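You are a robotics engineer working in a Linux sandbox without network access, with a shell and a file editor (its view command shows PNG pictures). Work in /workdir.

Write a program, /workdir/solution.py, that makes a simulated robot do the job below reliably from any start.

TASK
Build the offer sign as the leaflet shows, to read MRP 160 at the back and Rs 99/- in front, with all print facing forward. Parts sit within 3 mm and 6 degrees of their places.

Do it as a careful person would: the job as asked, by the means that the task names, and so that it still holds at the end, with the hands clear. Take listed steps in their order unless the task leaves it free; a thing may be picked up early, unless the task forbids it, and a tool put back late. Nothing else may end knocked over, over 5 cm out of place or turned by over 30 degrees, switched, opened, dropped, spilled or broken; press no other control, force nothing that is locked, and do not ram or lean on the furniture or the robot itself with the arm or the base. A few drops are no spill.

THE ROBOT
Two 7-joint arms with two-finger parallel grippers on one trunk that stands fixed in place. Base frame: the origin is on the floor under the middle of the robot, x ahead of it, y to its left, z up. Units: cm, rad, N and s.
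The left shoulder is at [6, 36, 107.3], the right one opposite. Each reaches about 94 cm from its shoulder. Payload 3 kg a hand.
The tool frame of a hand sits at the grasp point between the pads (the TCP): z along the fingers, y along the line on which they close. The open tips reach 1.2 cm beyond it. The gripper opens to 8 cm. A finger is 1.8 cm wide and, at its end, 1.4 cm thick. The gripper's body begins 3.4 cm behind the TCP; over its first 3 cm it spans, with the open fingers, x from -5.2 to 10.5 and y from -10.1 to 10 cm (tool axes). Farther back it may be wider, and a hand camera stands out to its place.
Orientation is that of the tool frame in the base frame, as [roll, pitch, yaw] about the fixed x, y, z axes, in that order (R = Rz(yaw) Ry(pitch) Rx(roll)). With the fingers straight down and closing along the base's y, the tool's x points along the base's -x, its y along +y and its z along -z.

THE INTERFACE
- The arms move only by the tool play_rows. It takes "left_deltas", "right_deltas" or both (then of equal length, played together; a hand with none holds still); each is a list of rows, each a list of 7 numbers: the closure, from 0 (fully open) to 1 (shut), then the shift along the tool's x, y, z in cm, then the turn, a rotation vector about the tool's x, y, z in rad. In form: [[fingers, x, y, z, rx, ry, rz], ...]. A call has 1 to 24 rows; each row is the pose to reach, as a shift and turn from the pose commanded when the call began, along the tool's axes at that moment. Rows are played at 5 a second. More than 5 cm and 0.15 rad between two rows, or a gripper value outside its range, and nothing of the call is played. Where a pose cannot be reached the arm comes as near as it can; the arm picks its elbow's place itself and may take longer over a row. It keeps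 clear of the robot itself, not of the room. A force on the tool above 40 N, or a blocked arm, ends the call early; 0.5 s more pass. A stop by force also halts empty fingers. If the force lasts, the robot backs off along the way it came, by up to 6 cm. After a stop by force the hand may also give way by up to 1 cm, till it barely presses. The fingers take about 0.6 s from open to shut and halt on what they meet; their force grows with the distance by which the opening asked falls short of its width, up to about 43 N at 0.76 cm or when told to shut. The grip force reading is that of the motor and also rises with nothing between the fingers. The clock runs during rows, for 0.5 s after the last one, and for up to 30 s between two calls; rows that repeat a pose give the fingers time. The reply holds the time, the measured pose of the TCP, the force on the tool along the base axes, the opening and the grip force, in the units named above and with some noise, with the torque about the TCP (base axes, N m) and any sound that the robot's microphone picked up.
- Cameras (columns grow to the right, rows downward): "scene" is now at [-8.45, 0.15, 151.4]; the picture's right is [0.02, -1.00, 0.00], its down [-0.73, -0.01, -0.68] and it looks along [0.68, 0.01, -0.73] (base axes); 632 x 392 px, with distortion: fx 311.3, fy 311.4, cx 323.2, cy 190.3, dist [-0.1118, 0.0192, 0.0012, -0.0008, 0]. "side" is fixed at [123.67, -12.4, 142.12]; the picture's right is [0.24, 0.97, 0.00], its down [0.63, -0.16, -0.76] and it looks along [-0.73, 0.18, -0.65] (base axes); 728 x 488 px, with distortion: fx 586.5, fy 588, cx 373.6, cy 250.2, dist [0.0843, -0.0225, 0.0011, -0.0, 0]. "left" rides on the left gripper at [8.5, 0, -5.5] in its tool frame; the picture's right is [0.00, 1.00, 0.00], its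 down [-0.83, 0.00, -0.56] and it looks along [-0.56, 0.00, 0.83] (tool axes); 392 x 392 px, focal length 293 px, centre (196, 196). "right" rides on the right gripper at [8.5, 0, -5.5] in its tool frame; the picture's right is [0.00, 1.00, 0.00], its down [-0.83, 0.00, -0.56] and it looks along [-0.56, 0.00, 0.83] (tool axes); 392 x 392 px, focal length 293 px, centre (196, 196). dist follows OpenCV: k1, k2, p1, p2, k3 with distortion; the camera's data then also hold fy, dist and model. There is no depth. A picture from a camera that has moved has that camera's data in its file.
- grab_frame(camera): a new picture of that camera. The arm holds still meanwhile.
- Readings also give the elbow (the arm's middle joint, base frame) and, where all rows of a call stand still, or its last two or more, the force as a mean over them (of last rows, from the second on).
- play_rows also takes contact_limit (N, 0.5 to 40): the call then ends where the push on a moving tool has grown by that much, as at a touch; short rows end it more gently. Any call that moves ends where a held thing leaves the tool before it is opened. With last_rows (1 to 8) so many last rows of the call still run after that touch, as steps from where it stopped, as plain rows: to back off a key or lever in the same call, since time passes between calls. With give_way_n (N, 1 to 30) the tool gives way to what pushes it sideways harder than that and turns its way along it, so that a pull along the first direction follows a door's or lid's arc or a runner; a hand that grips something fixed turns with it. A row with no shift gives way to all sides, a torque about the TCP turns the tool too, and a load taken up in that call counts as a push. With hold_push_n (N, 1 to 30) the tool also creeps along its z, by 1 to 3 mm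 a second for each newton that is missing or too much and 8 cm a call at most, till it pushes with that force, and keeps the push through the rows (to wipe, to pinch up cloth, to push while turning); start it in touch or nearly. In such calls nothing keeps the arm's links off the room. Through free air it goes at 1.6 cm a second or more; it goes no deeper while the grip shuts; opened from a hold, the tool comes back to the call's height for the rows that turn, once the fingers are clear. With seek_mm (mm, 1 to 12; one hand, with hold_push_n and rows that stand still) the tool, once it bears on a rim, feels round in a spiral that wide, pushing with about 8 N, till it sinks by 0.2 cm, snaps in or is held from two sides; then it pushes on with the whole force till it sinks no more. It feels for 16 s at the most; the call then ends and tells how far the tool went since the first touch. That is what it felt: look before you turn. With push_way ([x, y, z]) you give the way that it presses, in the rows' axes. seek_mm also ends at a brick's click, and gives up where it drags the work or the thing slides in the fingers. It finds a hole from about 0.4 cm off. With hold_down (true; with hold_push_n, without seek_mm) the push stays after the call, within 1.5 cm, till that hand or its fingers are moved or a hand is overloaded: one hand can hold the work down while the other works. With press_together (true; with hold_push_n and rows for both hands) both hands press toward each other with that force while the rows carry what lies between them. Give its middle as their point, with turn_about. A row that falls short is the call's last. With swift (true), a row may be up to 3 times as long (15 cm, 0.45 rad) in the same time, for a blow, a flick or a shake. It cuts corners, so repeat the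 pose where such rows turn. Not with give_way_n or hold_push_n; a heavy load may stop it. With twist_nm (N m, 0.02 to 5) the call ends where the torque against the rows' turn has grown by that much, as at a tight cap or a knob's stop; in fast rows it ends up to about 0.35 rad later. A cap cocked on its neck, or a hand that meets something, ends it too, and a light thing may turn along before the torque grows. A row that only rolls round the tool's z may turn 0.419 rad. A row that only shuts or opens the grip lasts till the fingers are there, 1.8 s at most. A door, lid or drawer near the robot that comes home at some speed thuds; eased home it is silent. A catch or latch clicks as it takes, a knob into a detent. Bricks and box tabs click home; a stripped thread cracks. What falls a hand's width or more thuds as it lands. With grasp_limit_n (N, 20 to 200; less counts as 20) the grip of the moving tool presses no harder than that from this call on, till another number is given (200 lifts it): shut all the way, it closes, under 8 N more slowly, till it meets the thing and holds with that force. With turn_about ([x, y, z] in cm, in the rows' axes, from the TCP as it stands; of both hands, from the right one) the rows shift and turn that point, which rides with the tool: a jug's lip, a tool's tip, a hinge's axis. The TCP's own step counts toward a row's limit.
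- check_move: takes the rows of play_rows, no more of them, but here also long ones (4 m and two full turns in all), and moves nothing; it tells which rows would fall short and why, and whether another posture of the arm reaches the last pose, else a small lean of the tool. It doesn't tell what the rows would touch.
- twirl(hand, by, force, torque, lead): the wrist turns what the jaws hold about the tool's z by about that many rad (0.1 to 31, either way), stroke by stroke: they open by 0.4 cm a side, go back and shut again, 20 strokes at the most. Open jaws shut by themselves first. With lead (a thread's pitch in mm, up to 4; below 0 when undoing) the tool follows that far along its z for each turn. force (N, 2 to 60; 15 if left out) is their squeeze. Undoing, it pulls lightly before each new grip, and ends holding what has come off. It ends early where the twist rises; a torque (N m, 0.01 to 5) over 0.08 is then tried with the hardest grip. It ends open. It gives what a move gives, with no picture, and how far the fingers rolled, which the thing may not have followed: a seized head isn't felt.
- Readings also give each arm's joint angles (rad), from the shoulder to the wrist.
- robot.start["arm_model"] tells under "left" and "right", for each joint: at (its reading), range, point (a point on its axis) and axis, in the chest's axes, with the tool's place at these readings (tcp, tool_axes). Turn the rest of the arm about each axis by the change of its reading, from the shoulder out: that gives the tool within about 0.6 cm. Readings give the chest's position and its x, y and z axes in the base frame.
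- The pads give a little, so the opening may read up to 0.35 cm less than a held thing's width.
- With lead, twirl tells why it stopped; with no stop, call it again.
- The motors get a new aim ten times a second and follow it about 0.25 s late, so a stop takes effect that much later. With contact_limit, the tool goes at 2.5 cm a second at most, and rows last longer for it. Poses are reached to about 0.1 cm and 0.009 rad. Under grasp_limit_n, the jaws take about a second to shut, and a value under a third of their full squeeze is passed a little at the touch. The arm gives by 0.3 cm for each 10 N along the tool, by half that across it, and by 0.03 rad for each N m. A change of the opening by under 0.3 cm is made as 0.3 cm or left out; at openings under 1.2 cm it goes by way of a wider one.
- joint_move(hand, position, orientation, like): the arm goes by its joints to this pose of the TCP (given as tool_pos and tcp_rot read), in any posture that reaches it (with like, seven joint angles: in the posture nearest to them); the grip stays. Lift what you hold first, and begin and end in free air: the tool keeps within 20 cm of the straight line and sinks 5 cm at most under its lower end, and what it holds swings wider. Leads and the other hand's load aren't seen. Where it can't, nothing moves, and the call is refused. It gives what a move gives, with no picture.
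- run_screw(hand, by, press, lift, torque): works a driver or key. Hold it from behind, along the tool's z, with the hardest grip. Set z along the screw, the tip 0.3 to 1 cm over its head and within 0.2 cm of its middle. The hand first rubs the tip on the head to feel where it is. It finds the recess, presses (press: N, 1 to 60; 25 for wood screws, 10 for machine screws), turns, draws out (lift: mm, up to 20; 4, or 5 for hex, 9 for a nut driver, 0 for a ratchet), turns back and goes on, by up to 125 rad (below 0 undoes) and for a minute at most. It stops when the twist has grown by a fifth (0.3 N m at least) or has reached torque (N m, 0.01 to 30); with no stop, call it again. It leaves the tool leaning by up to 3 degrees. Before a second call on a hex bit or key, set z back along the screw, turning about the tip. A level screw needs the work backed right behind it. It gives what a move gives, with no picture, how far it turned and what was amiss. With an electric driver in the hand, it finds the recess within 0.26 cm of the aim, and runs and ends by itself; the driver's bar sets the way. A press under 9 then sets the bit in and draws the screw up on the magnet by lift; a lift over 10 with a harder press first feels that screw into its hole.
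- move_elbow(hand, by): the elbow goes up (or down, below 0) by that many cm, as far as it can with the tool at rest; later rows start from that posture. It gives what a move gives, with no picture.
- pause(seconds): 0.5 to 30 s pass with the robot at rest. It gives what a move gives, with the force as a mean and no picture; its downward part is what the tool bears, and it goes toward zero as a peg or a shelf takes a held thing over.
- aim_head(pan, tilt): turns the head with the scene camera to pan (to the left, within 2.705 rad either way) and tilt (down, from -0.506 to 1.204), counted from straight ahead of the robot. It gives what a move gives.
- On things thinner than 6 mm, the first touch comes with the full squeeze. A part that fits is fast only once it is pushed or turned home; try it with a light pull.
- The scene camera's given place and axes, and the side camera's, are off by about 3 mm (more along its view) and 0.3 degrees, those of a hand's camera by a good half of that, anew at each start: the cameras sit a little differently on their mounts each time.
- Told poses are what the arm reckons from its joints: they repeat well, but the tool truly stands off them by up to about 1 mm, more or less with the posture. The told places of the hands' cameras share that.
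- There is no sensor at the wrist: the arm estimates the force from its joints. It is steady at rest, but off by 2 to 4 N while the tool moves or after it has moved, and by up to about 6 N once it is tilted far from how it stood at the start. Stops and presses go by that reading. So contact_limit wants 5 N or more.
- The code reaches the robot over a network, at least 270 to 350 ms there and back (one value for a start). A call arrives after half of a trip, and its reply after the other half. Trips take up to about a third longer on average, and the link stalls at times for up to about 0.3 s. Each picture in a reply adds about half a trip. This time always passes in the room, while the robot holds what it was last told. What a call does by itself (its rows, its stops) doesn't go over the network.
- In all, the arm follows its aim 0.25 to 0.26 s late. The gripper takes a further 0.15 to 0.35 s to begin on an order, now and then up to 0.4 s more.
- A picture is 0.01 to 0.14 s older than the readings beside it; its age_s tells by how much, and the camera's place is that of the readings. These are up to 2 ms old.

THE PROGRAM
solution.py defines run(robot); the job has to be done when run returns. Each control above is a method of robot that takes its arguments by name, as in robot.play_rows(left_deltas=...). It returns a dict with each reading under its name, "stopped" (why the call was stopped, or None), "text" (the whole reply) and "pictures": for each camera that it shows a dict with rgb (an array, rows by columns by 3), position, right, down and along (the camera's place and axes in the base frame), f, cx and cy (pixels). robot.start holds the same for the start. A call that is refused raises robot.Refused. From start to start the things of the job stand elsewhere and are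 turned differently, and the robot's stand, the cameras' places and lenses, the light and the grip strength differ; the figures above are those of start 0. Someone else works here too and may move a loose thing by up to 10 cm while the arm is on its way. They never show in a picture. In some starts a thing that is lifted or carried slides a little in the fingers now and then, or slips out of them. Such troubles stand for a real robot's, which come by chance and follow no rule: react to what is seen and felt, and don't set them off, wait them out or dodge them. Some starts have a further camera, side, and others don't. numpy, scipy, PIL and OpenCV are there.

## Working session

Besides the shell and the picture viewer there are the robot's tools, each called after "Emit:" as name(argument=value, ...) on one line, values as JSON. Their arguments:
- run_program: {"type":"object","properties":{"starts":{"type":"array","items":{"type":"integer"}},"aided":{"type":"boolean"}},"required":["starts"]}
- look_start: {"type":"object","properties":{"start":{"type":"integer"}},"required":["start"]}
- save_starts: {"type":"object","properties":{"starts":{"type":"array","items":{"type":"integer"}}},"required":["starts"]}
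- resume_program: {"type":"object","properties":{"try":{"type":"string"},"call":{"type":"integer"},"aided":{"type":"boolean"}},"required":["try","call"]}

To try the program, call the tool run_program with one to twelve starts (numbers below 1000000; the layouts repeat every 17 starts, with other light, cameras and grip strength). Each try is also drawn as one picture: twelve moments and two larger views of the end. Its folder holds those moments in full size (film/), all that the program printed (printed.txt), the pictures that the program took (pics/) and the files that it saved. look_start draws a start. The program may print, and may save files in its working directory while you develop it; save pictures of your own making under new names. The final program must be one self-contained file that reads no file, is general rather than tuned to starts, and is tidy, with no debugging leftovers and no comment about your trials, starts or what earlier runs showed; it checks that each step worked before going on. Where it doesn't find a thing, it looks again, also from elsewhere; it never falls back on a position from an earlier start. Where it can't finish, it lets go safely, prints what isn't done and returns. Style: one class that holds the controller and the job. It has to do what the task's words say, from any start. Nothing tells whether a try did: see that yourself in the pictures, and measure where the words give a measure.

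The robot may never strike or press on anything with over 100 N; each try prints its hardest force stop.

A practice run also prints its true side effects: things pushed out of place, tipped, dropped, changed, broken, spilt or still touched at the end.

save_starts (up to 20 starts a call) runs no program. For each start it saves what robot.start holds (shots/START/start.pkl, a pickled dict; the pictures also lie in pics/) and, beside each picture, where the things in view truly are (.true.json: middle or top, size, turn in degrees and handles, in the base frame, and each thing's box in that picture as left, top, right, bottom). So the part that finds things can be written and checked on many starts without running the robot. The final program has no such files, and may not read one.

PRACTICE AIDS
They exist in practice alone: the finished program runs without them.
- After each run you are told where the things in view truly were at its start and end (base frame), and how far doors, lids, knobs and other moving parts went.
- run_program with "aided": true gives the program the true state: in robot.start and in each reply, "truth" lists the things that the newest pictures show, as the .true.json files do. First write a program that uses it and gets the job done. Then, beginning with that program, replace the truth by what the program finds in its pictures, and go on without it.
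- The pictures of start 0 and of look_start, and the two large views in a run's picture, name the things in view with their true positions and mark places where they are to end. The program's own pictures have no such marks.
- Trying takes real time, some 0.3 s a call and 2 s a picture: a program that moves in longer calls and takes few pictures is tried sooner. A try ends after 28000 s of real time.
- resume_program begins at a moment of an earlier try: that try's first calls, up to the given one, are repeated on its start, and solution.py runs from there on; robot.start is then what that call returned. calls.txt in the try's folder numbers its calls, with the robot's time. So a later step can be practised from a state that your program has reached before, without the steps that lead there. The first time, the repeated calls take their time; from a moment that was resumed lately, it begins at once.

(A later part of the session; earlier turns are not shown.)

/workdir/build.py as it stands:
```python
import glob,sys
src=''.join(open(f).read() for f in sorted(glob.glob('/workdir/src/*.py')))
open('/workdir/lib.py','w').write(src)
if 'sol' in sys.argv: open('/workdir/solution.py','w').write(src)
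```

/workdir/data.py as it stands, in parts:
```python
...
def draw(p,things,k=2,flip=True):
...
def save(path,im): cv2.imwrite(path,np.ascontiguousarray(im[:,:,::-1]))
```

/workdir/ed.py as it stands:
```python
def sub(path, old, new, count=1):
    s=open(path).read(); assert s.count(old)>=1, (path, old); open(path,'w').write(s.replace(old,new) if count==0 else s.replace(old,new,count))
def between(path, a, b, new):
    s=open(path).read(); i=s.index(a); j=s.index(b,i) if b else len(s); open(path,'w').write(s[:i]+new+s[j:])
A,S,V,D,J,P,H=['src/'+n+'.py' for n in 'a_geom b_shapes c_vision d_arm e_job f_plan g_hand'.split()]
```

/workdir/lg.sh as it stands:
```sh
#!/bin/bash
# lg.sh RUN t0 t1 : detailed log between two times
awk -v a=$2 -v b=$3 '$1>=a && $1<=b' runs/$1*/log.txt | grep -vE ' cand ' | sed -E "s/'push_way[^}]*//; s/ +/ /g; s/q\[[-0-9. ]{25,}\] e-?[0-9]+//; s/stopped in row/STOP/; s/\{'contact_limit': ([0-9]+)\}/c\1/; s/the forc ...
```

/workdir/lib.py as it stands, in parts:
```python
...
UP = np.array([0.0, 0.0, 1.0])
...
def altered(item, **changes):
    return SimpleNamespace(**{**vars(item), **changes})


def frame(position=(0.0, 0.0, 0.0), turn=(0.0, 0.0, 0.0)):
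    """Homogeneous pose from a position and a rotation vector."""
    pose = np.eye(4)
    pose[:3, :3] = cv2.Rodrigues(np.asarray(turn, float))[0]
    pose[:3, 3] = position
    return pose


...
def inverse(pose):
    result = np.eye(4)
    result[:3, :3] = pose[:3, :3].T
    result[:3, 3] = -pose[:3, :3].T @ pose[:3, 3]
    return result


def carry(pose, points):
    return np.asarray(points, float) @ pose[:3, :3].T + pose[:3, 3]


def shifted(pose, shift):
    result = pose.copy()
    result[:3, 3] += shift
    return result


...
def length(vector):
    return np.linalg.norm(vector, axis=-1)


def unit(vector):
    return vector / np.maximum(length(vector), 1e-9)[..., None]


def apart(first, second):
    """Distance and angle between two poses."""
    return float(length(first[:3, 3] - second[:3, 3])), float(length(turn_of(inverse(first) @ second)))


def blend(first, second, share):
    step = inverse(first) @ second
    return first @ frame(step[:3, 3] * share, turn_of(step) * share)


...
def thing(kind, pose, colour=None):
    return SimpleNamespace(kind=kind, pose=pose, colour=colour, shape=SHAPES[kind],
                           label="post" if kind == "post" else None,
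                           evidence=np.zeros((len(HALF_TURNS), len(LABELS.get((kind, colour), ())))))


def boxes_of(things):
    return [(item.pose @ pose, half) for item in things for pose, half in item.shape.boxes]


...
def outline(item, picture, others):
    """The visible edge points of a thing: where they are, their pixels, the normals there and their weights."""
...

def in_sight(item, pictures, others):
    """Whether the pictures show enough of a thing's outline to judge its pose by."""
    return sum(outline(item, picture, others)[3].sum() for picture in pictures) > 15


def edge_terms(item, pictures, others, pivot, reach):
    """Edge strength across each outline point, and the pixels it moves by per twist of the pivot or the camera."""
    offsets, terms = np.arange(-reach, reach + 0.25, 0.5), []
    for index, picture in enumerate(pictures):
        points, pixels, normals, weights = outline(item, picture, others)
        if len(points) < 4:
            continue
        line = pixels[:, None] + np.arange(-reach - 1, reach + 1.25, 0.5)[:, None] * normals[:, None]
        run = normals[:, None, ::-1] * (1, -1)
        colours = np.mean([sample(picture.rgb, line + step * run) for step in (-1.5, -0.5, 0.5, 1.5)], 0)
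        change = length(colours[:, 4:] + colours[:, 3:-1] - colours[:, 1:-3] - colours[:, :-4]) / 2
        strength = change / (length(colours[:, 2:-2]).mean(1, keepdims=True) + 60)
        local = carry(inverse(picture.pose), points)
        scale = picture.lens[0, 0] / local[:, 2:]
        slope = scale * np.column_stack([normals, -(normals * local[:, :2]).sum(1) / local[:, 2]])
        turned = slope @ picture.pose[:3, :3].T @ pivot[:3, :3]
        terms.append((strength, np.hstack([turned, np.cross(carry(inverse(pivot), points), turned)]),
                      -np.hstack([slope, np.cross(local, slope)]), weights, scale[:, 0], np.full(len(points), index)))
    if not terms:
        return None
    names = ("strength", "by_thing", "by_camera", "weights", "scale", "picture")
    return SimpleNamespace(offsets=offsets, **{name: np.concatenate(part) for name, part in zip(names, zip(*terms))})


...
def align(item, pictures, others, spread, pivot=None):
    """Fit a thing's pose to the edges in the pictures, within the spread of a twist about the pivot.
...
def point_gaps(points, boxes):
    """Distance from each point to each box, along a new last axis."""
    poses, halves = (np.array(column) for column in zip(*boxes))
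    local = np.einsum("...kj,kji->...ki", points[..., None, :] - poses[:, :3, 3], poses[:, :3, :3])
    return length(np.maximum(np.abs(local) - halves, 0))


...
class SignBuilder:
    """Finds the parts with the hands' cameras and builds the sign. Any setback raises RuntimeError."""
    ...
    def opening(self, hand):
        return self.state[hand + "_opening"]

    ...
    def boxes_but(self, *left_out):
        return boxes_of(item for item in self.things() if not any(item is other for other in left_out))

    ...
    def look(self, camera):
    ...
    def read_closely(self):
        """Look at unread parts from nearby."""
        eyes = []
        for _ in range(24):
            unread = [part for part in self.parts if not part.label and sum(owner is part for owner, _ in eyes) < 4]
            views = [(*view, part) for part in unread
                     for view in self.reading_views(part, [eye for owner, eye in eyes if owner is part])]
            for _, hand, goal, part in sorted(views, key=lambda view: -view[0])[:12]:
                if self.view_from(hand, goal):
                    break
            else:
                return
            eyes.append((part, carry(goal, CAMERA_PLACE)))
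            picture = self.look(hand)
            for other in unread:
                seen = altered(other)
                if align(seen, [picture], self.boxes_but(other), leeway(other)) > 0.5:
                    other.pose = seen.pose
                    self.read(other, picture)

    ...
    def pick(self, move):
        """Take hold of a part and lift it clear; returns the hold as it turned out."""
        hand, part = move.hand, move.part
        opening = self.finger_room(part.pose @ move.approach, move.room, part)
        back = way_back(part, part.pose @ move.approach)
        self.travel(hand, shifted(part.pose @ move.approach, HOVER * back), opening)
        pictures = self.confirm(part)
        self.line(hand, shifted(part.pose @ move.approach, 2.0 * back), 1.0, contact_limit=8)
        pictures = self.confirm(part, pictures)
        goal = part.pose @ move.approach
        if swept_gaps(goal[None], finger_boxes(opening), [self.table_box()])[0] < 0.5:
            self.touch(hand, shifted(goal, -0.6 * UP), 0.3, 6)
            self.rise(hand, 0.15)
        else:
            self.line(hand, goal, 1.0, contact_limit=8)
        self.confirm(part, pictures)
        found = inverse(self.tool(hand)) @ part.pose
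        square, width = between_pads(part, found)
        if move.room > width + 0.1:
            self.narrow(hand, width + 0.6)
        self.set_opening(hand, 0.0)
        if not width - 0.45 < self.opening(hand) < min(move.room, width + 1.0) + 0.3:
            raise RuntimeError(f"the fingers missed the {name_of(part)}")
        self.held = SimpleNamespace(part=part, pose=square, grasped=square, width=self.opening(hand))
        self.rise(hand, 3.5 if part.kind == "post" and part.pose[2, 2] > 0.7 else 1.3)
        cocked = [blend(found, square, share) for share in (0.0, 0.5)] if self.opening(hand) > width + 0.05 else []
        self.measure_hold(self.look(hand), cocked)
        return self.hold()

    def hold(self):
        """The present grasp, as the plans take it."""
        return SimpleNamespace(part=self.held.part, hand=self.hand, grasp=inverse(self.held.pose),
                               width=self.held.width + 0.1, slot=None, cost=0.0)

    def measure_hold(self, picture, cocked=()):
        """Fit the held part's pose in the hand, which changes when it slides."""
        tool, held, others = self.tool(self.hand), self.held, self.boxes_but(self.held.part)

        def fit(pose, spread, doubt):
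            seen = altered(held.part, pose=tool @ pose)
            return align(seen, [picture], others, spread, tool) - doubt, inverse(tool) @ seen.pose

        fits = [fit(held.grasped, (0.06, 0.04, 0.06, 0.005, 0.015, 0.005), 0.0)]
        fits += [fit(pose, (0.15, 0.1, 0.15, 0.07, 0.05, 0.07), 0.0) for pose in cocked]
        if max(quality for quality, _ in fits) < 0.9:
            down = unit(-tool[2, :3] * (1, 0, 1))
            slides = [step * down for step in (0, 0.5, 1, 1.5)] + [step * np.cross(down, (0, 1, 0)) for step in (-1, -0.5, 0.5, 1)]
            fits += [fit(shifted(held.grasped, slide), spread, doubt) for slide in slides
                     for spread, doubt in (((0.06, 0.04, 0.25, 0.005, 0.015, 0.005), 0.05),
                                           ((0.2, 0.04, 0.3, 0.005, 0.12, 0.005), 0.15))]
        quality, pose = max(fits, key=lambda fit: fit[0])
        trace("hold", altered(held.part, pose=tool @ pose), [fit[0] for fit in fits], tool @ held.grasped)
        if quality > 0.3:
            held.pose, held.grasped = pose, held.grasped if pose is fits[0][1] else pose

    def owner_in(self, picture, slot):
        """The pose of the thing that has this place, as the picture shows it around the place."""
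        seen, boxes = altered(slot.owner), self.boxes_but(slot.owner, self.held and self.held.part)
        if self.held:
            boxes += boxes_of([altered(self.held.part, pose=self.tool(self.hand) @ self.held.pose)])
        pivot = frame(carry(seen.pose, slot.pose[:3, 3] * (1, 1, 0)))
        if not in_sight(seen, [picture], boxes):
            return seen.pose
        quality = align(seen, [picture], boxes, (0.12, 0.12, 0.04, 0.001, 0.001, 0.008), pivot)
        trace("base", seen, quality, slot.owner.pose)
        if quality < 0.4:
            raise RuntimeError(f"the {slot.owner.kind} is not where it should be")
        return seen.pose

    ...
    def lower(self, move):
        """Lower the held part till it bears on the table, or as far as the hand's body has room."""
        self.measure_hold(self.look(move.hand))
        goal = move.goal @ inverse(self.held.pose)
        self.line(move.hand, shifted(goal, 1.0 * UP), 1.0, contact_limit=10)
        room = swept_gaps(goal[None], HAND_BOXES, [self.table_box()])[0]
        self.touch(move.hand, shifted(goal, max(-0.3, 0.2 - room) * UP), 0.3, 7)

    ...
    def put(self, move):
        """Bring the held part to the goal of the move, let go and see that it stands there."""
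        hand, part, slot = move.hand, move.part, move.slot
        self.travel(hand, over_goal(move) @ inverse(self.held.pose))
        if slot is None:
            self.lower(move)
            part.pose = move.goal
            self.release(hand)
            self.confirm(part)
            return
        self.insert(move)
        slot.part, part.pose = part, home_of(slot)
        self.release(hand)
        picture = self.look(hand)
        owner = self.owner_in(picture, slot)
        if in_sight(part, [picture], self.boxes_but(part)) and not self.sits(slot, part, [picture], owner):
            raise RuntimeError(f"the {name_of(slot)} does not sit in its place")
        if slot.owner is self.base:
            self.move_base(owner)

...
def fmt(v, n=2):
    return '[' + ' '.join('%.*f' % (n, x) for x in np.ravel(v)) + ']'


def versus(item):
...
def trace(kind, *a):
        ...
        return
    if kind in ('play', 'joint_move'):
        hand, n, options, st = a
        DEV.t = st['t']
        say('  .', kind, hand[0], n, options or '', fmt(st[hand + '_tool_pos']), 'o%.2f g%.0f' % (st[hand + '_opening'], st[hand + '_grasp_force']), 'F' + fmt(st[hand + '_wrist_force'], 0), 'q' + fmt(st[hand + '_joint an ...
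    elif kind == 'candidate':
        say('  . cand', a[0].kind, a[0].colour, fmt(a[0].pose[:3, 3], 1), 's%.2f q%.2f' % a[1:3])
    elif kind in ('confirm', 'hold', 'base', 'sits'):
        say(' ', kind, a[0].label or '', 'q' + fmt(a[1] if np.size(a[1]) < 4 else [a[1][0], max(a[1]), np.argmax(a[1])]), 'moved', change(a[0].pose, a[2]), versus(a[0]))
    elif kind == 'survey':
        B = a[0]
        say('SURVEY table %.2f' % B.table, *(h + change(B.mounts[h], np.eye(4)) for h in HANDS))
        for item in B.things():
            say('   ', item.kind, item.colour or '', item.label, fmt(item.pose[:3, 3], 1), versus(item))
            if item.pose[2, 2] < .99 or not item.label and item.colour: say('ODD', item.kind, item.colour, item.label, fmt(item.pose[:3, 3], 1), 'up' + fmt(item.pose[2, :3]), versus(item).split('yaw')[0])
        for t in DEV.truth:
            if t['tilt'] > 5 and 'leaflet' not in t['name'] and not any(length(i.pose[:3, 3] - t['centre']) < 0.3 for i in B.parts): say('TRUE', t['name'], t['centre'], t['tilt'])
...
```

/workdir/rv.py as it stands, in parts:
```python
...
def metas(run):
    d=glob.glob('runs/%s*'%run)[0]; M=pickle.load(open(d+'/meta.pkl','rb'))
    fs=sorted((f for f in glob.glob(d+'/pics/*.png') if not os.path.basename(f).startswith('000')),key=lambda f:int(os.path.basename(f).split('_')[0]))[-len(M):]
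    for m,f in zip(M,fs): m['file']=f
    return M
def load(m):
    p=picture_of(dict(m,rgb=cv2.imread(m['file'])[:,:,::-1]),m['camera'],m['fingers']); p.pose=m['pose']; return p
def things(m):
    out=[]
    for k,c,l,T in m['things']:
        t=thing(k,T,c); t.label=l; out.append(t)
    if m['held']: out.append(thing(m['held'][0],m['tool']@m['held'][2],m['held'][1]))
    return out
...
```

```bash
cd /workdir && cat > t21.py <<'E'
from rv import *
# t21.py run:t ... : held part pictures (cropped), with the model that was in force at the next picture
ims=[]
for a in sys.argv[1:]:
    run,t=a.split(':'); M=metas(run); k=int(np.argmin([abs(m['t']-float(t))+1e-3*i for i,m in enumerate(M)])); m=M[k]
    p=load(m); T=things(m); h=M[k+1]['held'] or m['held']; part=thing(h[0],m['tool']@h[2],h[1])
    im=draw(p,[part],2)[:560,112:672]; im=cv2.resize(im,(390,390),interpolation=cv2.INTER_AREA).copy(); cv2.putText(im,a,(3,385),0,.5,(255,255,255)); ims.append(im)
while len(ims)%4: ims.append(ims[0]*0)
save('v/a.png',np.vstack([np.hstack(ims[i:i+4]) for i in range(0,len(ims),4)]))
E
./lg.sh 023_start58 195 225 | grep -E 'hold|MOVE|confirm|insert|block'; ./lg.sh 023_start58 280 300 | grep -E 'hold|MOVE|confirm|insert|block';./lg.sh 023_start55 1020 1060 | grep -E 'hold|MOVE|confirm|insert|block'; python t21.py 023_start58:210.8 023_start58:218.8 023_start58:295.2 023_start54:296.6 023_start54:343.9 023_start54:380.9 023_start55:684.6 023_start55:1044.7 023_start55:1055.1 023_start57:382.9 023_start57:389.2 023_start53:685.4
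```

```text
 200.1 confirm 6 q[0.98] moved [-0.03 -0.04 -0.00][0.0 -0.0 -0.4] 
 203.2 confirm 6 q[0.96] moved [-0.01 -0.00 -0.00][-0.0 -0.0 -0.0] 
 205.6 confirm 6 q[0.96] moved [0.00 -0.01 -0.01][-0.0 -0.0 -0.0] 
 210.8 hold 6 q[0.10 0.40 6.00] moved [0.48 1.02 -0.74][14.3 -4.1 2.6] 
 210.8 MOVE 6 left to slot w1.8/0.0 cost 1.8 lean 27->27
 218.8 hold 6 q[0.49 0.70 12.00] moved [-1.00 0.06 0.19][0.2 8.4 -0.0] 
 221.3 hold 6 q[0.85 0.85 0.00] moved [0.00 0.01 0.01][0.0 -0.1 -0.0] 
 281.4 confirm Rs q[1.00] moved [0.03 0.01 -0.01][-0.0 0.0 0.2] 
 283.6 confirm Rs q[1.00] moved [-0.01 -0.01 0.01][-0.0 0.0 0.1] 
 287.4 hold Rs q[0.98] moved [0.00 -0.07 -0.04][-0.2 0.1 0.0] 
 295.2 hold Rs q[0.35 0.89 13.00] moved [0.01 -0.49 -0.43][0.2 -0.0 -0.0] 
 297.6 hold Rs q[0.75 0.75 0.00] moved [0.00 -0.00 0.01][-0.0 -0.0 -0.0] 
1021.7 hold post q[1.00] moved [0.04 0.02 0.00][0.4 -0.3 0.0] 
1026.9 inserted [-0.04 -0.00 0.01] [-0.10]
1030.9 MOVE post left to slot w1.2/1.2 cost 0.5 lean 0->0
1035.2 confirm post q[1.00] moved [-0.07 0.04 -0.00][-0.0 -0.0 -0.0] 
1038.3 confirm post q[1.00] moved [0.01 -0.03 -0.03][-0.0 0.0 -0.0] 
1040.7 confirm post q[0.95] moved [0.00 -0.01 0.00][-0.0 0.0 -0.0] 
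1044.7 hold post q[0.69 0.95 13.00] moved [0.15 -0.37 -0.00][1.0 0.7 -0.0] 
1052.9 hold post q[0.96] moved [-0.10 -0.08 -0.08][-0.8 0.7 0.0] 
1055.1 hold post q[0.90 0.92 11.00] moved [-0.28 -0.33 0.06][0.8 -0.4 0.0] 
```

View /workdir/v/a.png

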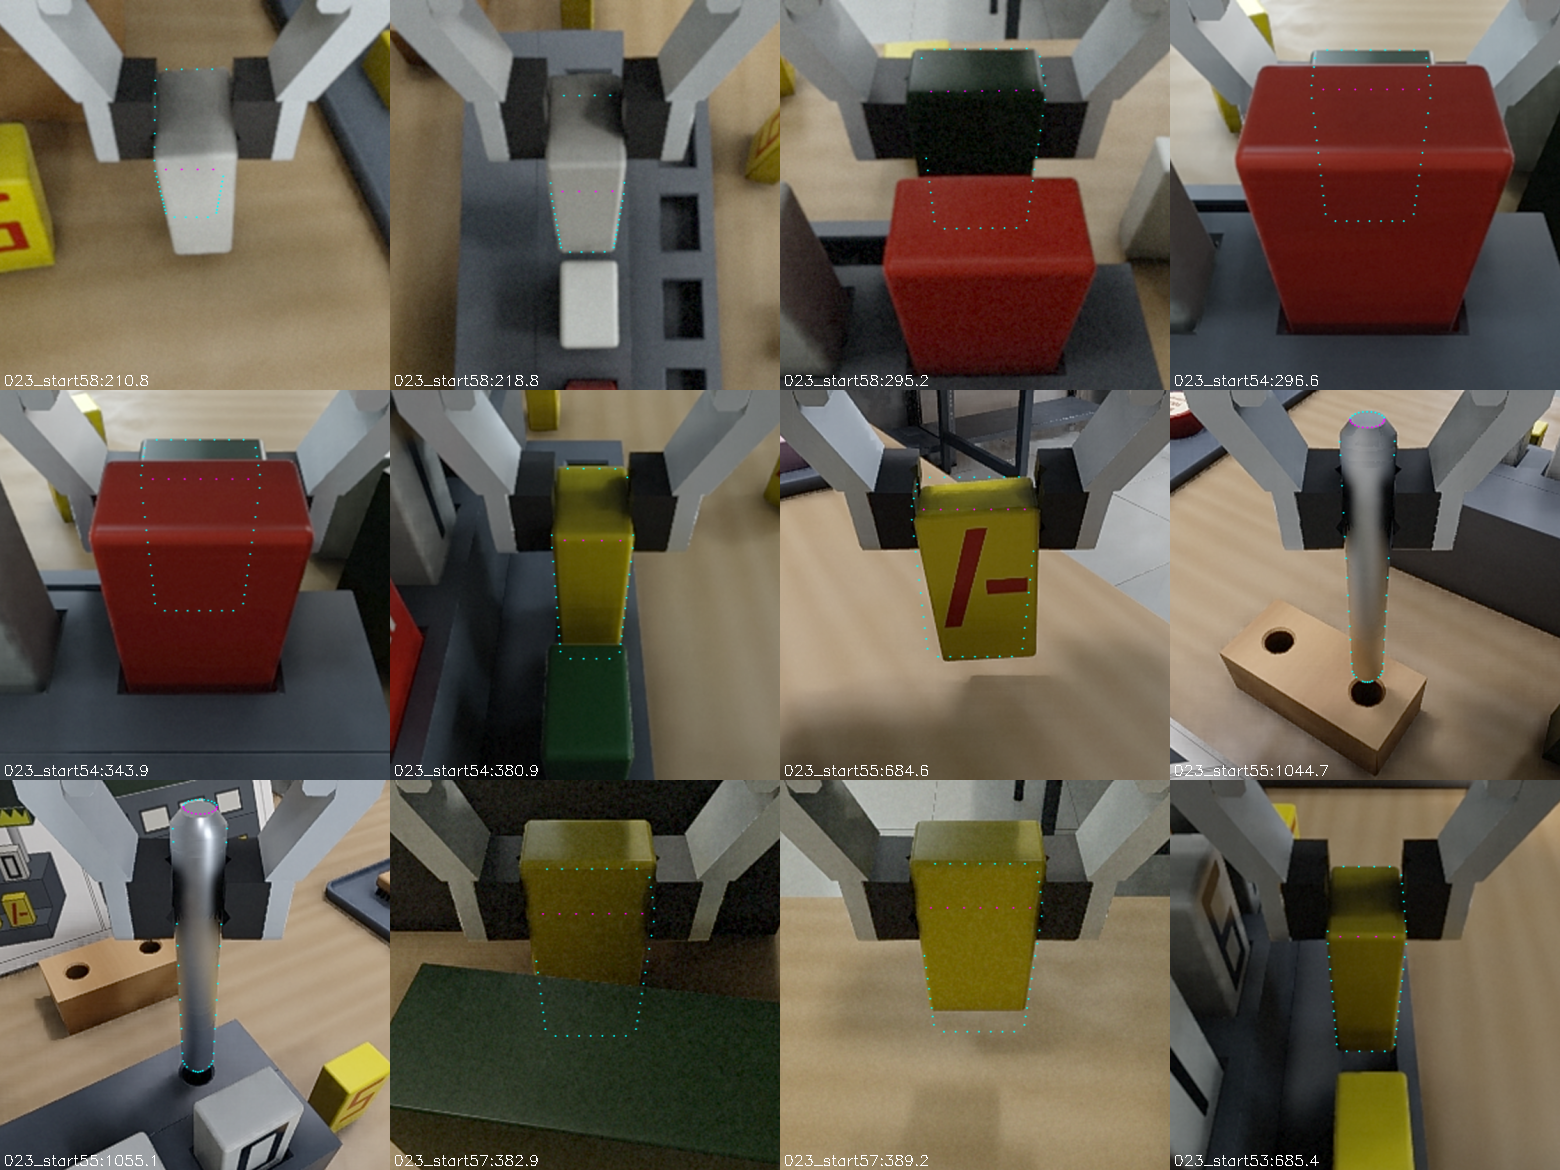

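```bash
cd /workdir && ./lg.sh 023_start58 190 211 | grep -v pic; echo; ./lg.sh 023_start54 270 358 | grep -v pic | cut -c1-110; python t21.py 023_start58:203.2 023_start58:205.6 2>/dev/null; python - <<'E'
from rv import *
M=metas('023_start58'); print([(i,round(m['t'],1)) for i,m in enumerate(M) if 198<m['t']<222])
E
```

```text
 190.1 r 9 [42.03 -26.65 104.71] o3.20 g0 F[0 1 -0]  
 192.5 r 8 [34.01 -40.05 112.02] o3.20 g0 F[1 1 0]  
 195.0 l 8 [68.27 24.36 111.00] o3.60 g0 F[0 -1 1]  
 197.4 l 8 [75.55 13.77 97.84] o3.60 g0 F[-2 -0 -1]  
 200.1 l 8 [82.80 3.17 84.75] o3.60 g0 F[0 -0 -0]  
 200.1 confirm 6 q[0.98] moved [-0.03 -0.04 -0.00][0.0 -0.0 -0.4] 
 203.2 l 5 c8 [82.84 3.18 80.70] o3.60 g0 F[0 -1 2]  
 203.2 confirm 6 q[0.96] moved [-0.01 -0.00 -0.00][-0.0 -0.0 -0.0] 
 205.6 l 3 c8 [82.82 3.20 78.75] o3.60 g0 F[-2 -1 0]  
 205.6 confirm 6 q[0.96] moved [0.00 -0.01 -0.01][-0.0 -0.0 -0.0] 
 209.4 l 3 [82.80 3.18 78.78] o1.73 g40 F[-1 -0 3]  
 210.8 l 2 [82.77 3.21 79.96] o1.73 g40 F[-2 -0 -1]  
 210.8 hold 6 q[0.10 0.40 6.00] moved [0.48 1.02 -0.74][14.3 -4.1 2.6] 
 210.8 MOVE 6 left to slot w1.8/0.0 cost 1.8 lean 27->27

 272.0 r 8 [50.08 -16.27 100.76] o3.20 g0 F[2 -1 -2]  
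 274.3 r 7 [34.12 -40.04 111.87] o3.20 g0 F[1 -0 -0]  
 277.3 l 7 [50.81 14.69 102.14] o4.21 g0 F[0 2 -0]  
 279.5 l 6 [41.98 -2.67 83.53] o4.21 g0 F[-1 1 1]  
 279.5 confirm Rs q[0.94] moved [0.07 0.13 -0.00][0.0 0.0 -0.6] 
 283.1 l 4 c8 [42.07 -2.63 79.62] o4.21 g0 F[0 0 2]  
 283.1 confirm Rs q[0.95] moved [0.01 -0.00 -0.01][0.0 0.0 -0.1] 
 285.2 l 2 c8 [42.08 -2.63 77.66] o4.21 g0 F[-0 1 -0]  
 285.2 confirm Rs q[0.93] moved [-0.01 -0.01 0.02][0.0 0.0 -0.0] 
 287.5 l 3 [42.07 -2.65 77.65] o2.81 g20 F[1 1 0]  
 288.6 l 2 [42.05 -2.64 78.91] o2.81 g20 F[-0 1 0]  
 288.6 hold Rs q[0.93] moved [0.05 0.01 0.05][0.0 -0.3 -0.0] 
 291.9 l 9 [48.34 1.92 87.95] o2.81 g20 F[-2 1 1]  
 294.5 l 9 [54.73 6.50 81.85] o2.81 g20 F[-1 1 2]  
 294.5 hold Rs q[0.88 0.88 0.00] moved [-0.03 0.02 -0.03][0.0 -0.0 0.0] 
 294.5 base q[0.68] moved [-0.17 0.21 0.00][-0.0 -0.0 0.2] 
 296.6 l 2 c10 [54.60 6.68 80.12] o2.81 g20 F[0 1 0]  
 296.6 hold Rs q[0.58 0.62 15.00] moved [-0.03 -0.98 -0.51][0.2 -0.0 -0.0] 
 296.6 base q[0.70] moved [-0.16 -0.01 0.01][0.0 -0.0 0.2] 
 298.3 l 1 c10 [54.61 7.42 80.60] o2.81 g20 F[-1 1 -1]  
 300.3 l 6 c10 [54.61 7.46 79.64] o2.81 g20 F[-0 0 0]  STOP 6 (left hand): touch
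 300.3 blocked [-0.01 -0.01 0.70]
 317.7 l 3 {'hold_push_n': 8, 'seek_mm': 3, } [54.67 7.67 79.63] o2.81 g20 F[-3 1 9]  
 317.7 inserted [0.05 0.20 0.69] [-0.10]
 318.9 l 2 [54.66 7.87 80.69] o2.81 g19 F[-1 2 0]  
 318.9 hold Rs q[0.67 0.67 0.00] moved [-0.01 -0.04 0.06][-0.3 0.0 -0.0] 
 318.9 base q[0.67] moved [-0.15 0.09 0.02][0.0 -0.0 0.2] 
 320.3 l 1 c10 [54.65 7.55 80.68] o2.81 g20 F[-1 1 1]  
 320.3 hold Rs q[0.75 0.75 0.00] moved [0.01 -0.01 0.02][-0.1 -0.0 0.0] 
 320.3 base q[0.75] moved [-0.16 0.18 0.01][-0.0 -0.0 0.3] 
 321.9 l 1 c10 [54.59 7.68 80.67] o2.81 g20 F[0 1 -0]  
 324.1 l 7 c10 [54.66 7.60 79.64] o2.81 g20 F[-1 2 2]  STOP 7 (left hand): touch
 324.1 blocked [0.05 -0.06 0.72]
 341.2 l 3 {'hold_push_n': 8, 'seek_mm': 3, } [54.60 7.87 79.62] o2.81 g20 F[-1 -2 7]  
 341.2 inserted [-0.01 0.21 0.70] [-0.10]
 342.4 l 2 [54.48 8.03 80.65] o2.81 g20 F[-1 1 0]  
 342.4 hold Rs q[0.00 0.00 0.00] moved [-0.00 -0.00 0.00][-0.0 -0.0 -0.0] 
 342.4 base q[0.72] moved [-0.17 0.11 0.02][-0.0 -0.0 0.2] 
 343.9 l 1 c10 [54.59 7.56 80.70] o2.81 g20 F[-1 1 -1]  
 343.9 hold Rs q[0.67 0.70 11.00] moved [0.01 0.49 0.28][-0.1 -0.0 -0.0] 
 343.9 base q[0.70] moved [-0.16 0.07 0.02][0.0 -0.0 0.1] 
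 345.5 l 1 c10 [54.68 7.09 80.33] o2.81 g20 F[-1 -0 -0]  
 347.3 l 6 c10 [54.63 7.01 79.59] o2.81 g20 F[-1 -0 3]  STOP 5 (left hand): touch
 347.3 blocked [0.02 -0.06 0.93]
 352.7 l 3 {'hold_push_n': 8, 'seek_mm': 3, } [54.65 6.67 78.37] o2.81 g20 F[-2 1 2]  STOP 3 (left hand): it s
 352.7 inserted [0.04 -0.40 -0.29] [-0.10]
 354.5 l 3 [54.65 6.67 78.37] o3.82 g0 F[-2 1 1]  
 356.5 l 6 [54.72 6.73 84.41] o3.82 g0 F[-0 0 -1]  
 356.5 base q[0.83] moved [-0.15 0.11 -0.00][-0.0 -0.0 0.2] 
 356.5 MOVE 9 left to slot w1.8/1.8 cost 3.8 lean 0->0
[(28, 200.1), (29, 203.2), (30, 205.6), (31, 210.8), (32, 218.8), (33, 221.3)]
```

```bash
cd /workdir && python rv.py 023_start58 30 31 32; python - <<'E'
from rv import *
M=metas('023_start58'); m=M[31]; p=load(m); T=things(m); part=T[-1]; print(m['held'][2][:3]); 
others=boxes_of(t for t in T[:-1] if t.label!='6')
for sp in [(0.06, 0.04, 0.06, 0.005, 0.015, 0.005),(0.06, 0.1, 0.06, 0.005, 0.015, 0.005),(0.1,0.1,0.1,.02,.02,.02)]:
    s=altered(part); q=align(s,[p],others,sp,m['tool']); print(q,(inverse(m['tool'])@s.pose)[:3,3])
E
```

```text
[[-0.98  0.    0.21 -0.51]
 [-0.    1.   -0.    0.  ]
 [-0.21 -0.   -0.98  2.3 ]]
0.10294117647058823 [-0.5  -0.    2.31]
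0.4875 [-0.51 -0.24  2.31]
0.825 [-0.41 -0.28  2.35]
```

View /workdir/v/a.png

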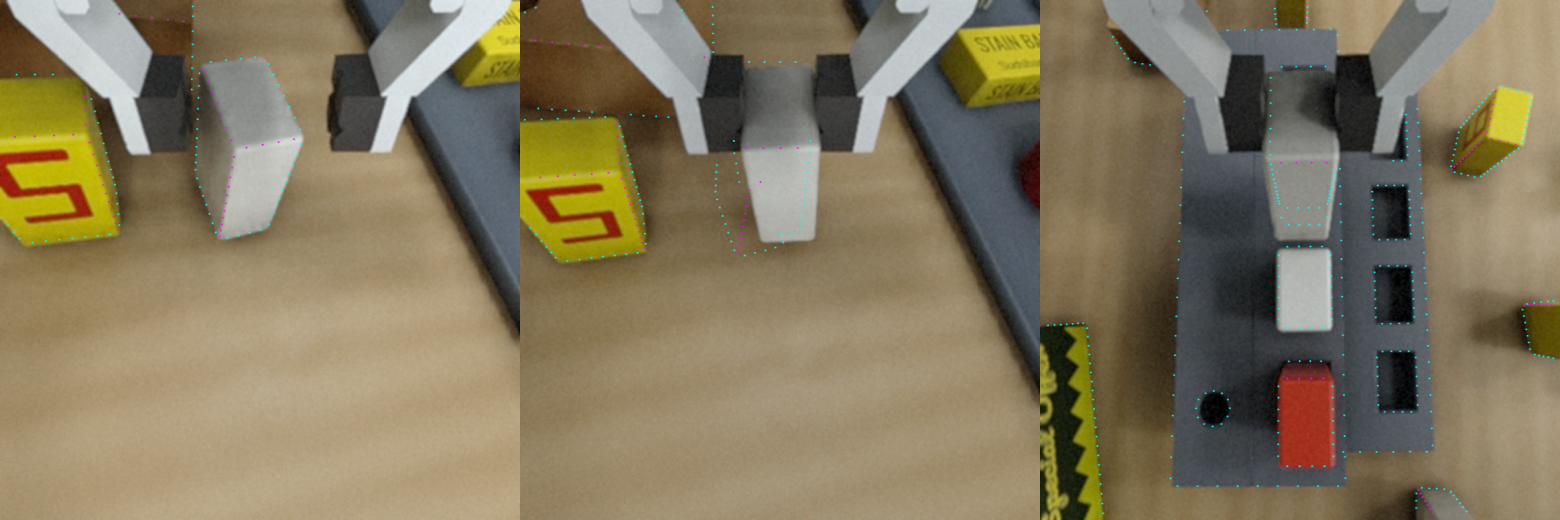

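```bash
cd /workdir && python - <<'E'
from ed import *
between(V,'def in_sight(','def edge_terms(','''def in_sight(item, pictures, others):
    """How many points of a thing's outline the pictures show."""
    return sum(outline(item, picture, others)[3].sum() for picture in pictures)


''')
sub(H,'if not in_sight(seen, [picture], boxes):','if in_sight(seen, [picture], boxes) < 15:')
sub(H,'if in_sight(part, [picture], self.boxes_but(part)) and not','if in_sight(part, [picture], self.boxes_but(part)) > 15 and not')
between(H,'    def measure_hold(','    def owner_in(','''    def measure_hold(self, guesses):
        """Look at the held part and fit its pose in the hand from guesses of (pose, spread, doubt).

        A doubted guess has to explain clearly more of the outline than the others."""
        picture, tool, held = self.look(self.hand), self.tool(self.hand), self.held
        others, fits = self.boxes_but(held.part), []
        for pose, spread, doubt in guesses:
            seen = altered(held.part, pose=tool @ pose)
            quality = align(seen, [picture], others, spread, tool)
            shown = in_sight(seen, [picture], others)
            if quality > 0.45 + 0.2 * doubt and point_gaps(carry(tool, 0.35 * UP), boxes_of([seen]))[0] < 0.8:
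                fits.append(((quality - 0.5) * shown - doubt * (3 + 0.08 * shown), inverse(tool) @ seen.pose, quality))
                if quality > 0.85 and not doubt:
                    break
        before = held.pose
        held.pose = max(fits + [(-np.inf, held.pose, 0)], key=lambda fit: fit[0])[1]
        trace("hold", altered(held.part, pose=tool @ held.pose), [fit[2] for fit in fits], tool @ before)
        return picture

    def check_hold(self):
        """See whether the held part has slid down or swung in the fingers; returns the picture."""
        down, tight = unit(-self.tool(self.hand)[2, :3] * (1, 0, 1)), (0.06, 0.04, 0.06, 0.005, 0.015, 0.005)
        guesses = [(self.held.pose, tight, 0.0), (self.held.grasped, tight, 0.0)]
        for slide in (0.0, 0.5, 1.0, 1.5):
            pose = shifted(self.held.grasped, slide * down)
            guesses += [(pose, (0.06, 0.04, 0.25, 0.005, 0.015, 0.005), 0.8 + 0.4 * slide),
                        (pose, (0.2, 0.06, 0.3, 0.02, 0.12, 0.02), 1.2 + 0.4 * slide)]
        return self.measure_hold(guesses)

''')
sub(H,'''        cocked = [blend(found, square, share) for share in (0.0, 0.5)] if self.opening(hand) > width + 0.05 else []
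        self.measure_hold(self.look(hand), cocked)
''','''        cocked = [blend(found, square, share) for share in (0.0, 0.5)] if self.opening(hand) > width + 0.05 else []
        shoved = [shifted(square, (x, 0, z)) for x, z in ((0, 0), (-0.5, 0), (0.5, 0), (-1, 0), (1, 0), (0, 0.5), (0, 1))]
        self.measure_hold([(square, (0.1, 0.12, 0.08, 0.015, 0.02, 0.015), 0.0)]
                          + [(pose, (0.15, 0.15, 0.15, 0.07, 0.05, 0.07), 0.3) for pose in cocked]
                          + [(pose, (0.2, 0.15, 0.25, 0.02, 0.08, 0.02), 1.0) for pose in shoved])
        self.held.grasped = self.held.pose
''')
sub(H,'''                picture = self.look(hand)
                self.measure_hold(picture)
                home = self.owner_in(picture, slot) @ place''','''                home = self.owner_in(self.check_hold(), slot) @ place''')
sub(H,'self.measure_hold(self.look(move.hand))','self.check_hold()')
sub('src/z_dev.py',"fmt(a[1] if np.size(a[1]) < 4 else [a[1][0], max(a[1]), np.argmax(a[1])])","fmt(a[1] if np.size(a[1]) < 4 else [a[1][0], max(a[1]), len(a[1])])")
E
python build.py; cat > t22.py <<'E'
from rv import *
import lib
# replay hold sequences; optional synthetic slide of the prior after the first measure
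rng=np.random.default_rng(0)
mode=sys.argv[1]; out=[]
fs=[f for pat in sys.argv[2:] for f in sorted(glob.glob('runs/%s*/meta.pkl'%pat))]
for f in fs:
    run=f.split('/')[1]; M=metas(run); B=SignBuilder.__new__(SignBuilder); B.held=None
    for i,m in enumerate(M):
        if not m['held']: B.held=None; continue
        T=things(m)[:-1]; B.base=B.leaflet=B.holder=None; B.parts=T; B.hand=m['camera']; p=load(m)
        B.look=lambda h:p; B.tool=lambda h:m['tool']
        if B.held is None:
            sq=m['held'][2]; k=int(np.argmin([length(t.pose[:3,3]-(M[i-1]['tool']@sq)[:3,3])+99*(t.kind!=m['held'][0]) for t in T]))
            found=inverse(M[i-1]['tool'])@T[k].pose
            B.held=SimpleNamespace(part=T[k],pose=sq,grasped=sq,k=k); first=True
            shoved = [shifted(sq, (x, 0, z)) for x, z in ((0, 0), (-0.5, 0), (0.5, 0), (-1, 0), (1, 0), (0, 0.5), (0, 1))]
            B.measure_hold([(sq, (0.1, 0.12, 0.08, 0.015, 0.02, 0.015), 0.0)]+[(pose, (0.2, 0.15, 0.25, 0.02, 0.08, 0.02), 1.0) for pose in shoved])
            B.held.grasped=ref=B.held.pose; prev=sq
            if mode=='z': B.held.pose=B.held.grasped=shifted(ref,rng.uniform(.3,1.0)*unit(m['tool'][2,:3]*(1,0,1)))
            if mode=='r': B.held.pose=B.held.grasped=frame(turn=(0,rng.choice([-1,1])*rng.uniform(.06,.2),0))@ref
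        else:
            B.held.part=T[B.held.k]; prev=B.held.pose; B.check_hold(); first=False
        pose=B.held.pose
        if mode=='n':
            d,a=apart(prev,pose)
            if d>0.25 or a>0.045: print(run[:11]+':%.1f'%m['t'],'first' if first else '',B.held.part.label,(pose-prev)[:3,3],'%.1f'%np.degrees(a),versus(altered(B.held.part,pose=m['tool']@pose)) if (setattr(lib.DEV,'truth',m['truth'] or []) or True) else '')
            out.append(d)
        elif not first: out.append((B.held.part.kind,*apart(ref,pose)))
if mode=='n': print(len(out))
else:
    for k in ('block','post','header'):
        o=np.array([x[1:] for x in out if x[0]==k]); print(k,len(o),'recovered',np.mean((o[:,0]<.22)&(o[:,1]<.04)).round(2))
E
(python t22.py n 023 > p_0.txt 2>&1 &); python t22.py n 018 020 022; sleep 1; cat p_0.txt
```

```text
018_start36:496.7 first /- [ 0.24 -0.   -0.03] 3.9 err [0.03 -0.03 -0.03] yaw 1.0 tilt 9.4/7
018_start36:502.7  /- [-0.28  0.21  0.63] 3.9 err [0.30 0.14 -0.61] yaw -1.1 tilt 8.3/3
018_start36:546.8 first post [0.25 0.08 0.01] 2.3 err [0.19 -0.00 -0.22] yaw -0.5 tilt 2.3/0
018_start36:600.2 first post [ 0.52  0.02 -0.19] 1.0 err [0.18 0.12 -0.07] yaw 0.6 tilt 0.9/0
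018_start38:453.7  /- [-0.01 -0.09  0.38] 0.3 err [0.05 -0.10 -0.03] yaw -0.1 tilt 0.4/0
018_start39:355.8  /- [-0.06 -0.18  0.19] 0.9 err [-0.13 -0.14 -0.13] yaw -0.3 tilt 0.8/0
020_start42:1129.3  Rs [-0.01  0.08  0.05] 2.8 err [0.08 0.10 0.11] yaw -0.5 tilt 2.7/0
020_start42:1797.6  BLEACH [-0.29  0.04  0.08] 0.4 err [0.11 0.04 0.07] yaw -0.4 tilt 0.5/0
020_start43:169.5  1 [-0.13 -0.18 -0.07] 2.8 err [0.01 -0.09 0.10] yaw 0.3 tilt 2.6/0
393
023_start53:685.4  9 [-0.01  0.16  0.37] 1.8 
023_start58:210.8 first 6 [ 0.18 -0.29  0.01] 3.5 
023_start58:218.8  6 [-0.17  0.26  0.18] 3.6 
023_start58:619.2  post [ 0.28 -0.09 -0.1 ] 4.6 
233
```

```bash
cd /workdir && (python t22.py z 023 > p_0.txt 2>&1 &); python t22.py r 023; sleep 8; cat p_0.txt;  python t21.py 018_start36:496.7 018_start36:502.7 023_start58:619.2 020_start43:169.5
```

```text
block 111 recovered 0.37
post 28 recovered 0.29
header 12 recovered 0.75
block 111 recovered 0.64
post 28 recovered 0.61
header 12 recovered 0.92
```

```bash
cd /workdir && cat > t23.py <<'E'
from rv import *
n=0
for f in [f for pat in sys.argv[1:] for f in sorted(glob.glob('runs/%s*/meta.pkl'%pat))]:
    run=f.split('/')[1]; M=pickle.load(open(f,'rb')); prev=None
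    for m in M:
        if not m.get('held') or not m.get('truth'): prev=None; continue
        c=(m['tool']@m['held'][2])[:3,3]; t=min(m['truth'],key=lambda t:length(np.array(t['centre'])-c))
        if length(np.array(t['centre'])-c)>2: continue
        loc=carry(inverse(m['tool']),t['centre']); exp=np.degrees(np.arccos(np.clip((m['tool']@m['held'][2])[2,2],-1,1)))
        if prev is not None:
            n+=1
            if length(loc-prev[0])>0.2: print(run,'%.1f'%m['t'],t['name'],loc-prev[0],'tilt',prev[1],t['tilt'],'exp %.0f'%exp)
        prev=(loc,t['tilt'])
print(n)
E
python t23.py 01 02
```

```text
015_start17 160.5 white one block [-0.19  0.02 -0.11] tilt 0 1 exp 0
015_start17 162.6 white one block [ 0.2  -0.04  0.07] tilt 1 1 exp 1
015_start17 197.8 white six block [0.2  0.   0.07] tilt 0 0 exp 0
015_start17 303.6 yellow nine block [0.1  0.11 0.16] tilt 0 0 exp 0
015_start17 536.9 sign post [-0.33  0.01  0.08] tilt 1 6 exp 0
015_start17 561.6 sign post [-0.55  0.05 -0.07] tilt 6 16 exp 0
015_start17 597.8 sign post [ 2.44 -0.29  1.69] tilt 16 2 exp 0
015_start26 157.6 white one block [-0.13  0.16  0.07] tilt 0 0 exp 0
015_start26 348.4 yellow nine block [0.01 0.15 0.15] tilt 0 0 exp 0
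015_start26 378.6 yellow stroke block [ 0.01 -0.06  0.21] tilt 0 2 exp 0
015_start26 380.8 yellow stroke block [ 0.02  0.1  -0.2 ] tilt 2 2 exp 1
018_start34 484.7 yellow nine block [0.16 0.12 0.02] tilt 0 0 exp 0
018_start36 522.9 yellow stroke block [-0.18  0.13 -0.02] tilt 0 0 exp 0
018_start36 524.9 yellow stroke block [ 0.17 -0.14 -0.01] tilt 0 1 exp 0
018_start38 453.7 yellow stroke block [-0.    0.07  0.45] tilt 0 0 exp 0
019_start37 789.5 yellow nine block [-0.06  0.17 -0.13] tilt 90 2 exp 0
019_start37 856.6 yellow stroke block [ 0.1  -0.17  0.08] tilt 0 1 exp 0
019_start37 887.1 sign post [ 0.23 -0.    0.03] tilt 0 1 exp 0
020_start42 1504.6 sign post [ 0.29  0.02 -0.08] tilt 1 3 exp 2
020_start44 322.2 yellow nine block [ 0.15  0.05 -0.14] tilt 0 1 exp 0
021_start48 497.5 sign post [0.15 0.15 0.06] tilt 90 179 exp 180
411
```

```bash
cd /workdir && python - <<'E'
from ed import *
between(H,'    def check_hold(','    def owner_in(','''    def check_hold(self, doubt=1.0):
        """See whether the held part has slid down or swung in the fingers; returns the picture."""
        down, tight = unit(-self.tool(self.hand)[2, :3] * (1, 0, 1)), (0.06, 0.04, 0.06, 0.005, 0.015, 0.005)
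        guesses = [(self.held.pose, tight, 0.0), (self.held.grasped, tight, 0.0)]
        for slide, swing in itertools.product((0.0, 0.45, 0.9, 1.35), (0.0, -0.09, 0.09, -0.18, 0.18)):
            pose = frame(turn=(0, swing, 0)) @ shifted(self.held.grasped, slide * down)
            spread = (0.06, 0.05, 0.2, 0.01, 0.04 if swing else 0.015, 0.01)
            guesses.append((pose, spread, doubt * (0.6 + 0.4 * slide + 3 * abs(swing))))
        return self.measure_hold(guesses)

''')
sub(H,'self.owner_in(self.check_hold(), slot)','self.owner_in(self.check_hold(0.4 if attempt else 1.0), slot)')
sub('t22.py','B.check_hold()','B.check_hold(float(os.environ.get("D",1)))')
E
python build.py; (time python t22.py z 023 > p_0.txt 2>&1 &); python t22.py r 023; sleep 8; cat p_0.txt; export D=0.4;  (python t22.py n 023 > p_0.txt 2>&1 &); python t22.py r 023; sleep 2; cat p_0.txt; D=1 python t22.py n 023 018
```

```text
block 111 recovered 0.38
post 28 recovered 0.75
header 12 recovered 0.83
block 111 recovered 0.62
post 28 recovered 0.82
header 12 recovered 0.92
block 111 recovered 0.49
post 28 recovered 0.86
header 12 recovered 0.83
023_start53:554.0  0 [0.11 0.17 0.04] 4.9 
023_start53:597.9  Rs [0.05 0.03 0.14] 3.5 
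023_start53:685.4  9 [-0.09  0.14  0.44] 2.2 
023_start54:320.3  Rs [ 0.13 -0.01  0.03] 5.2 
023_start58:210.8 first 6 [ 0.18 -0.29  0.01] 3.5 
023_start58:218.8  6 [-0.06  0.12  0.34] 3.1 
023_start58:221.3  6 [ 0.12  0.02 -0.06] 2.6 
023_start58:295.2  Rs [ 0.22 -0.01  1.02] 5.3 
023_start58:297.6  Rs [-0.19  0.01 -0.96] 5.3 
023_start58:503.6  9 [-0.24  0.02  0.35] 5.0 
023_start58:616.4  post [ 0.37 -0.04  1.28] 4.5 
023_start58:619.2  post [-0.21 -0.02 -1.03] 1.7 
023_start58:660.0  post [-0.58  0.16  1.64] 7.8 
023_start58:662.6  post [ 0.54 -0.04 -1.79] 7.3 
233
023_start53:685.4  9 [-0.09  0.14  0.44] 2.2 
023_start58:210.8 first 6 [ 0.18 -0.29  0.01] 3.5 
023_start58:221.3  6 [0.06 0.14 0.28] 0.8 
023_start58:619.2  post [ 0.18 -0.05  0.26] 3.0 
023_start58:660.0  post [-0.58  0.16  1.64] 7.8 
023_start58:662.6  post [ 0.5  -0.05 -1.67] 7.0 
018_start36:262.1  6 [ 0.07 -0.17 -0.06] 3.9 err [0.08 0.02 -0.01] yaw -0.1 tilt 4.0/0
018_start36:496.7 first /- [ 0.24 -0.   -0.03] 3.9 err [0.03 -0.03 -0.03] yaw 1.0 tilt 9.4/7
018_start36:546.8 first post [0.25 0.08 0.01] 2.3 err [0.19 -0.00 -0.22] yaw -0.5 tilt 2.3/0
018_start36:600.2 first post [ 0.52  0.02 -0.19] 1.0 err [0.18 0.12 -0.07] yaw 0.6 tilt 0.9/0
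018_start38:280.0  Rs [-0.    0.    0.95] 0.0 err [-0.24 -0.13 -1.06] yaw 0.3 tilt 0.4/1
018_start38:453.7  /- [ 0.01 -0.12  0.35] 0.6 err [0.03 -0.13 -0.01] yaw 0.0 tilt 0.6/0
018_start39:282.9  9 [-0.12  0.16  0.  ] 3.3 err [-0.12 -0.04 -0.02] yaw -0.5 tilt 3.3/1
387
real	0m40.424s
user	0m40.675s
sys	0m0.167s
```

```bash
cd /workdir && python - <<'E'
from ed import *
sub(H,'''            shown = in_sight(seen, [picture], others)
            if quality > 0.45 + 0.2 * doubt and point_gaps(carry(tool, 0.35 * UP), boxes_of([seen]))[0] < 0.8:
                fits.append(((quality - 0.5) * shown - doubt * (3 + 0.08 * shown), inverse(tool) @ seen.pose, quality))
                if quality > 0.85 and not doubt:
                    break
''','''            merit = quality - doubt * (0.1 + 3 / (in_sight(seen, [picture], others) + 1))
            if merit > 0.45 and point_gaps(carry(tool, 0.35 * UP), boxes_of([seen]))[0] < 0.8:
                fits.append((merit, inverse(tool) @ seen.pose, quality))
                if merit > 0.88:
                    break
''')
sub('t22.py',"B.held.part.label,(pose-prev)[:3,3]","B.held.part.label,Q[-1],(pose-prev)[:3,3]")
sub('t22.py',"mode=sys.argv[1]","Q=[]; lib.trace=lambda k,*a: Q.append('%.2f/%.2f'%(a[1][0],max(a[1])) if a[1] else '-')\nmode=sys.argv[1]")
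E
python build.py; (python t22.py z 023 > p_0.txt 2>&1 &); python t22.py r 023; sleep 3; cat p_0.txt; export D=0.5;  (python t22.py n 023 > p_0.txt 2>&1 &); python t22.py r 023; sleep 2; cat p_0.txt; D=1 python t22.py n 023 018
```

```text
block 111 recovered 0.37
post 28 recovered 0.75
header 12 recovered 0.83
block 111 recovered 0.7
post 28 recovered 0.75
header 12 recovered 0.92
block 111 recovered 0.44
post 28 recovered 0.93
header 12 recovered 1.0
023_start53:481.1  None 0.78/0.89 [0.16 0.01 0.32] 5.2 
023_start53:597.9  Rs 0.81/0.91 [0.05 0.03 0.14] 3.5 
023_start53:685.4  9 0.83/0.94 [-0.09  0.14  0.44] 2.2 
023_start54:320.3  Rs 0.75/0.92 [ 0.13 -0.01  0.03] 5.2 
023_start58:210.8 first 6 0.65/1.00 [ 0.18 -0.29  0.01] 3.5 
023_start58:218.8  6 0.54/0.62 [-0.06  0.12  0.34] 3.1 
023_start58:295.2  Rs 0.55/0.91 [ 0.22 -0.01  1.02] 5.3 
023_start58:297.6  Rs 0.75/0.75 [-0.19  0.01 -0.96] 5.3 
023_start58:503.6  9 0.79/1.00 [-0.24  0.02  0.35] 5.0 
023_start58:616.4  post 0.47/0.67 [ 0.58 -0.03 -0.05] 10.4 
023_start58:619.2  post 0.51/0.67 [-0.41 -0.02  0.3 ] 7.6 
023_start58:660.0  post 0.46/0.81 [-0.58  0.16  1.64] 7.8 
023_start58:670.2  post 0.65/0.73 [ 0.52 -0.08 -1.75] 6.7 
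233
023_start53:685.4  9 0.83/0.94 [-0.09  0.14  0.44] 2.2 
023_start58:210.8 first 6 0.65/1.00 [ 0.18 -0.29  0.01] 3.5 
023_start58:221.3  6 0.75/0.75 [0.06 0.14 0.28] 0.8 
023_start58:616.4  post 0.47/0.67 [ 0.58 -0.03 -0.05] 10.4 
023_start58:660.0  post 0.46/0.81 [-0.02  0.14 -0.22] 0.9 
018_start36:262.1  6 0.58/0.89 [ 0.07 -0.17 -0.06] 3.9 err [0.08 0.02 -0.01] yaw -0.1 tilt 4.0/0
018_start36:546.8 first post 0.92/0.92 [0.25 0.08 0.01] 2.3 err [0.19 -0.00 -0.22] yaw -0.5 tilt 2.3/0
018_start36:600.2 first post 0.75/0.93 [ 0.52  0.02 -0.19] 1.0 err [0.18 0.12 -0.07] yaw 0.6 tilt 0.9/0
018_start38:453.7  /- 0.59/1.00 [ 0.01 -0.12  0.35] 0.6 err [0.03 -0.13 -0.01] yaw 0.0 tilt 0.6/0
018_start39:282.9  9 0.88/0.94 [-0.12  0.16  0.  ] 3.3 err [-0.12 -0.04 -0.02] yaw -0.5 tilt 3.3/1
387
```

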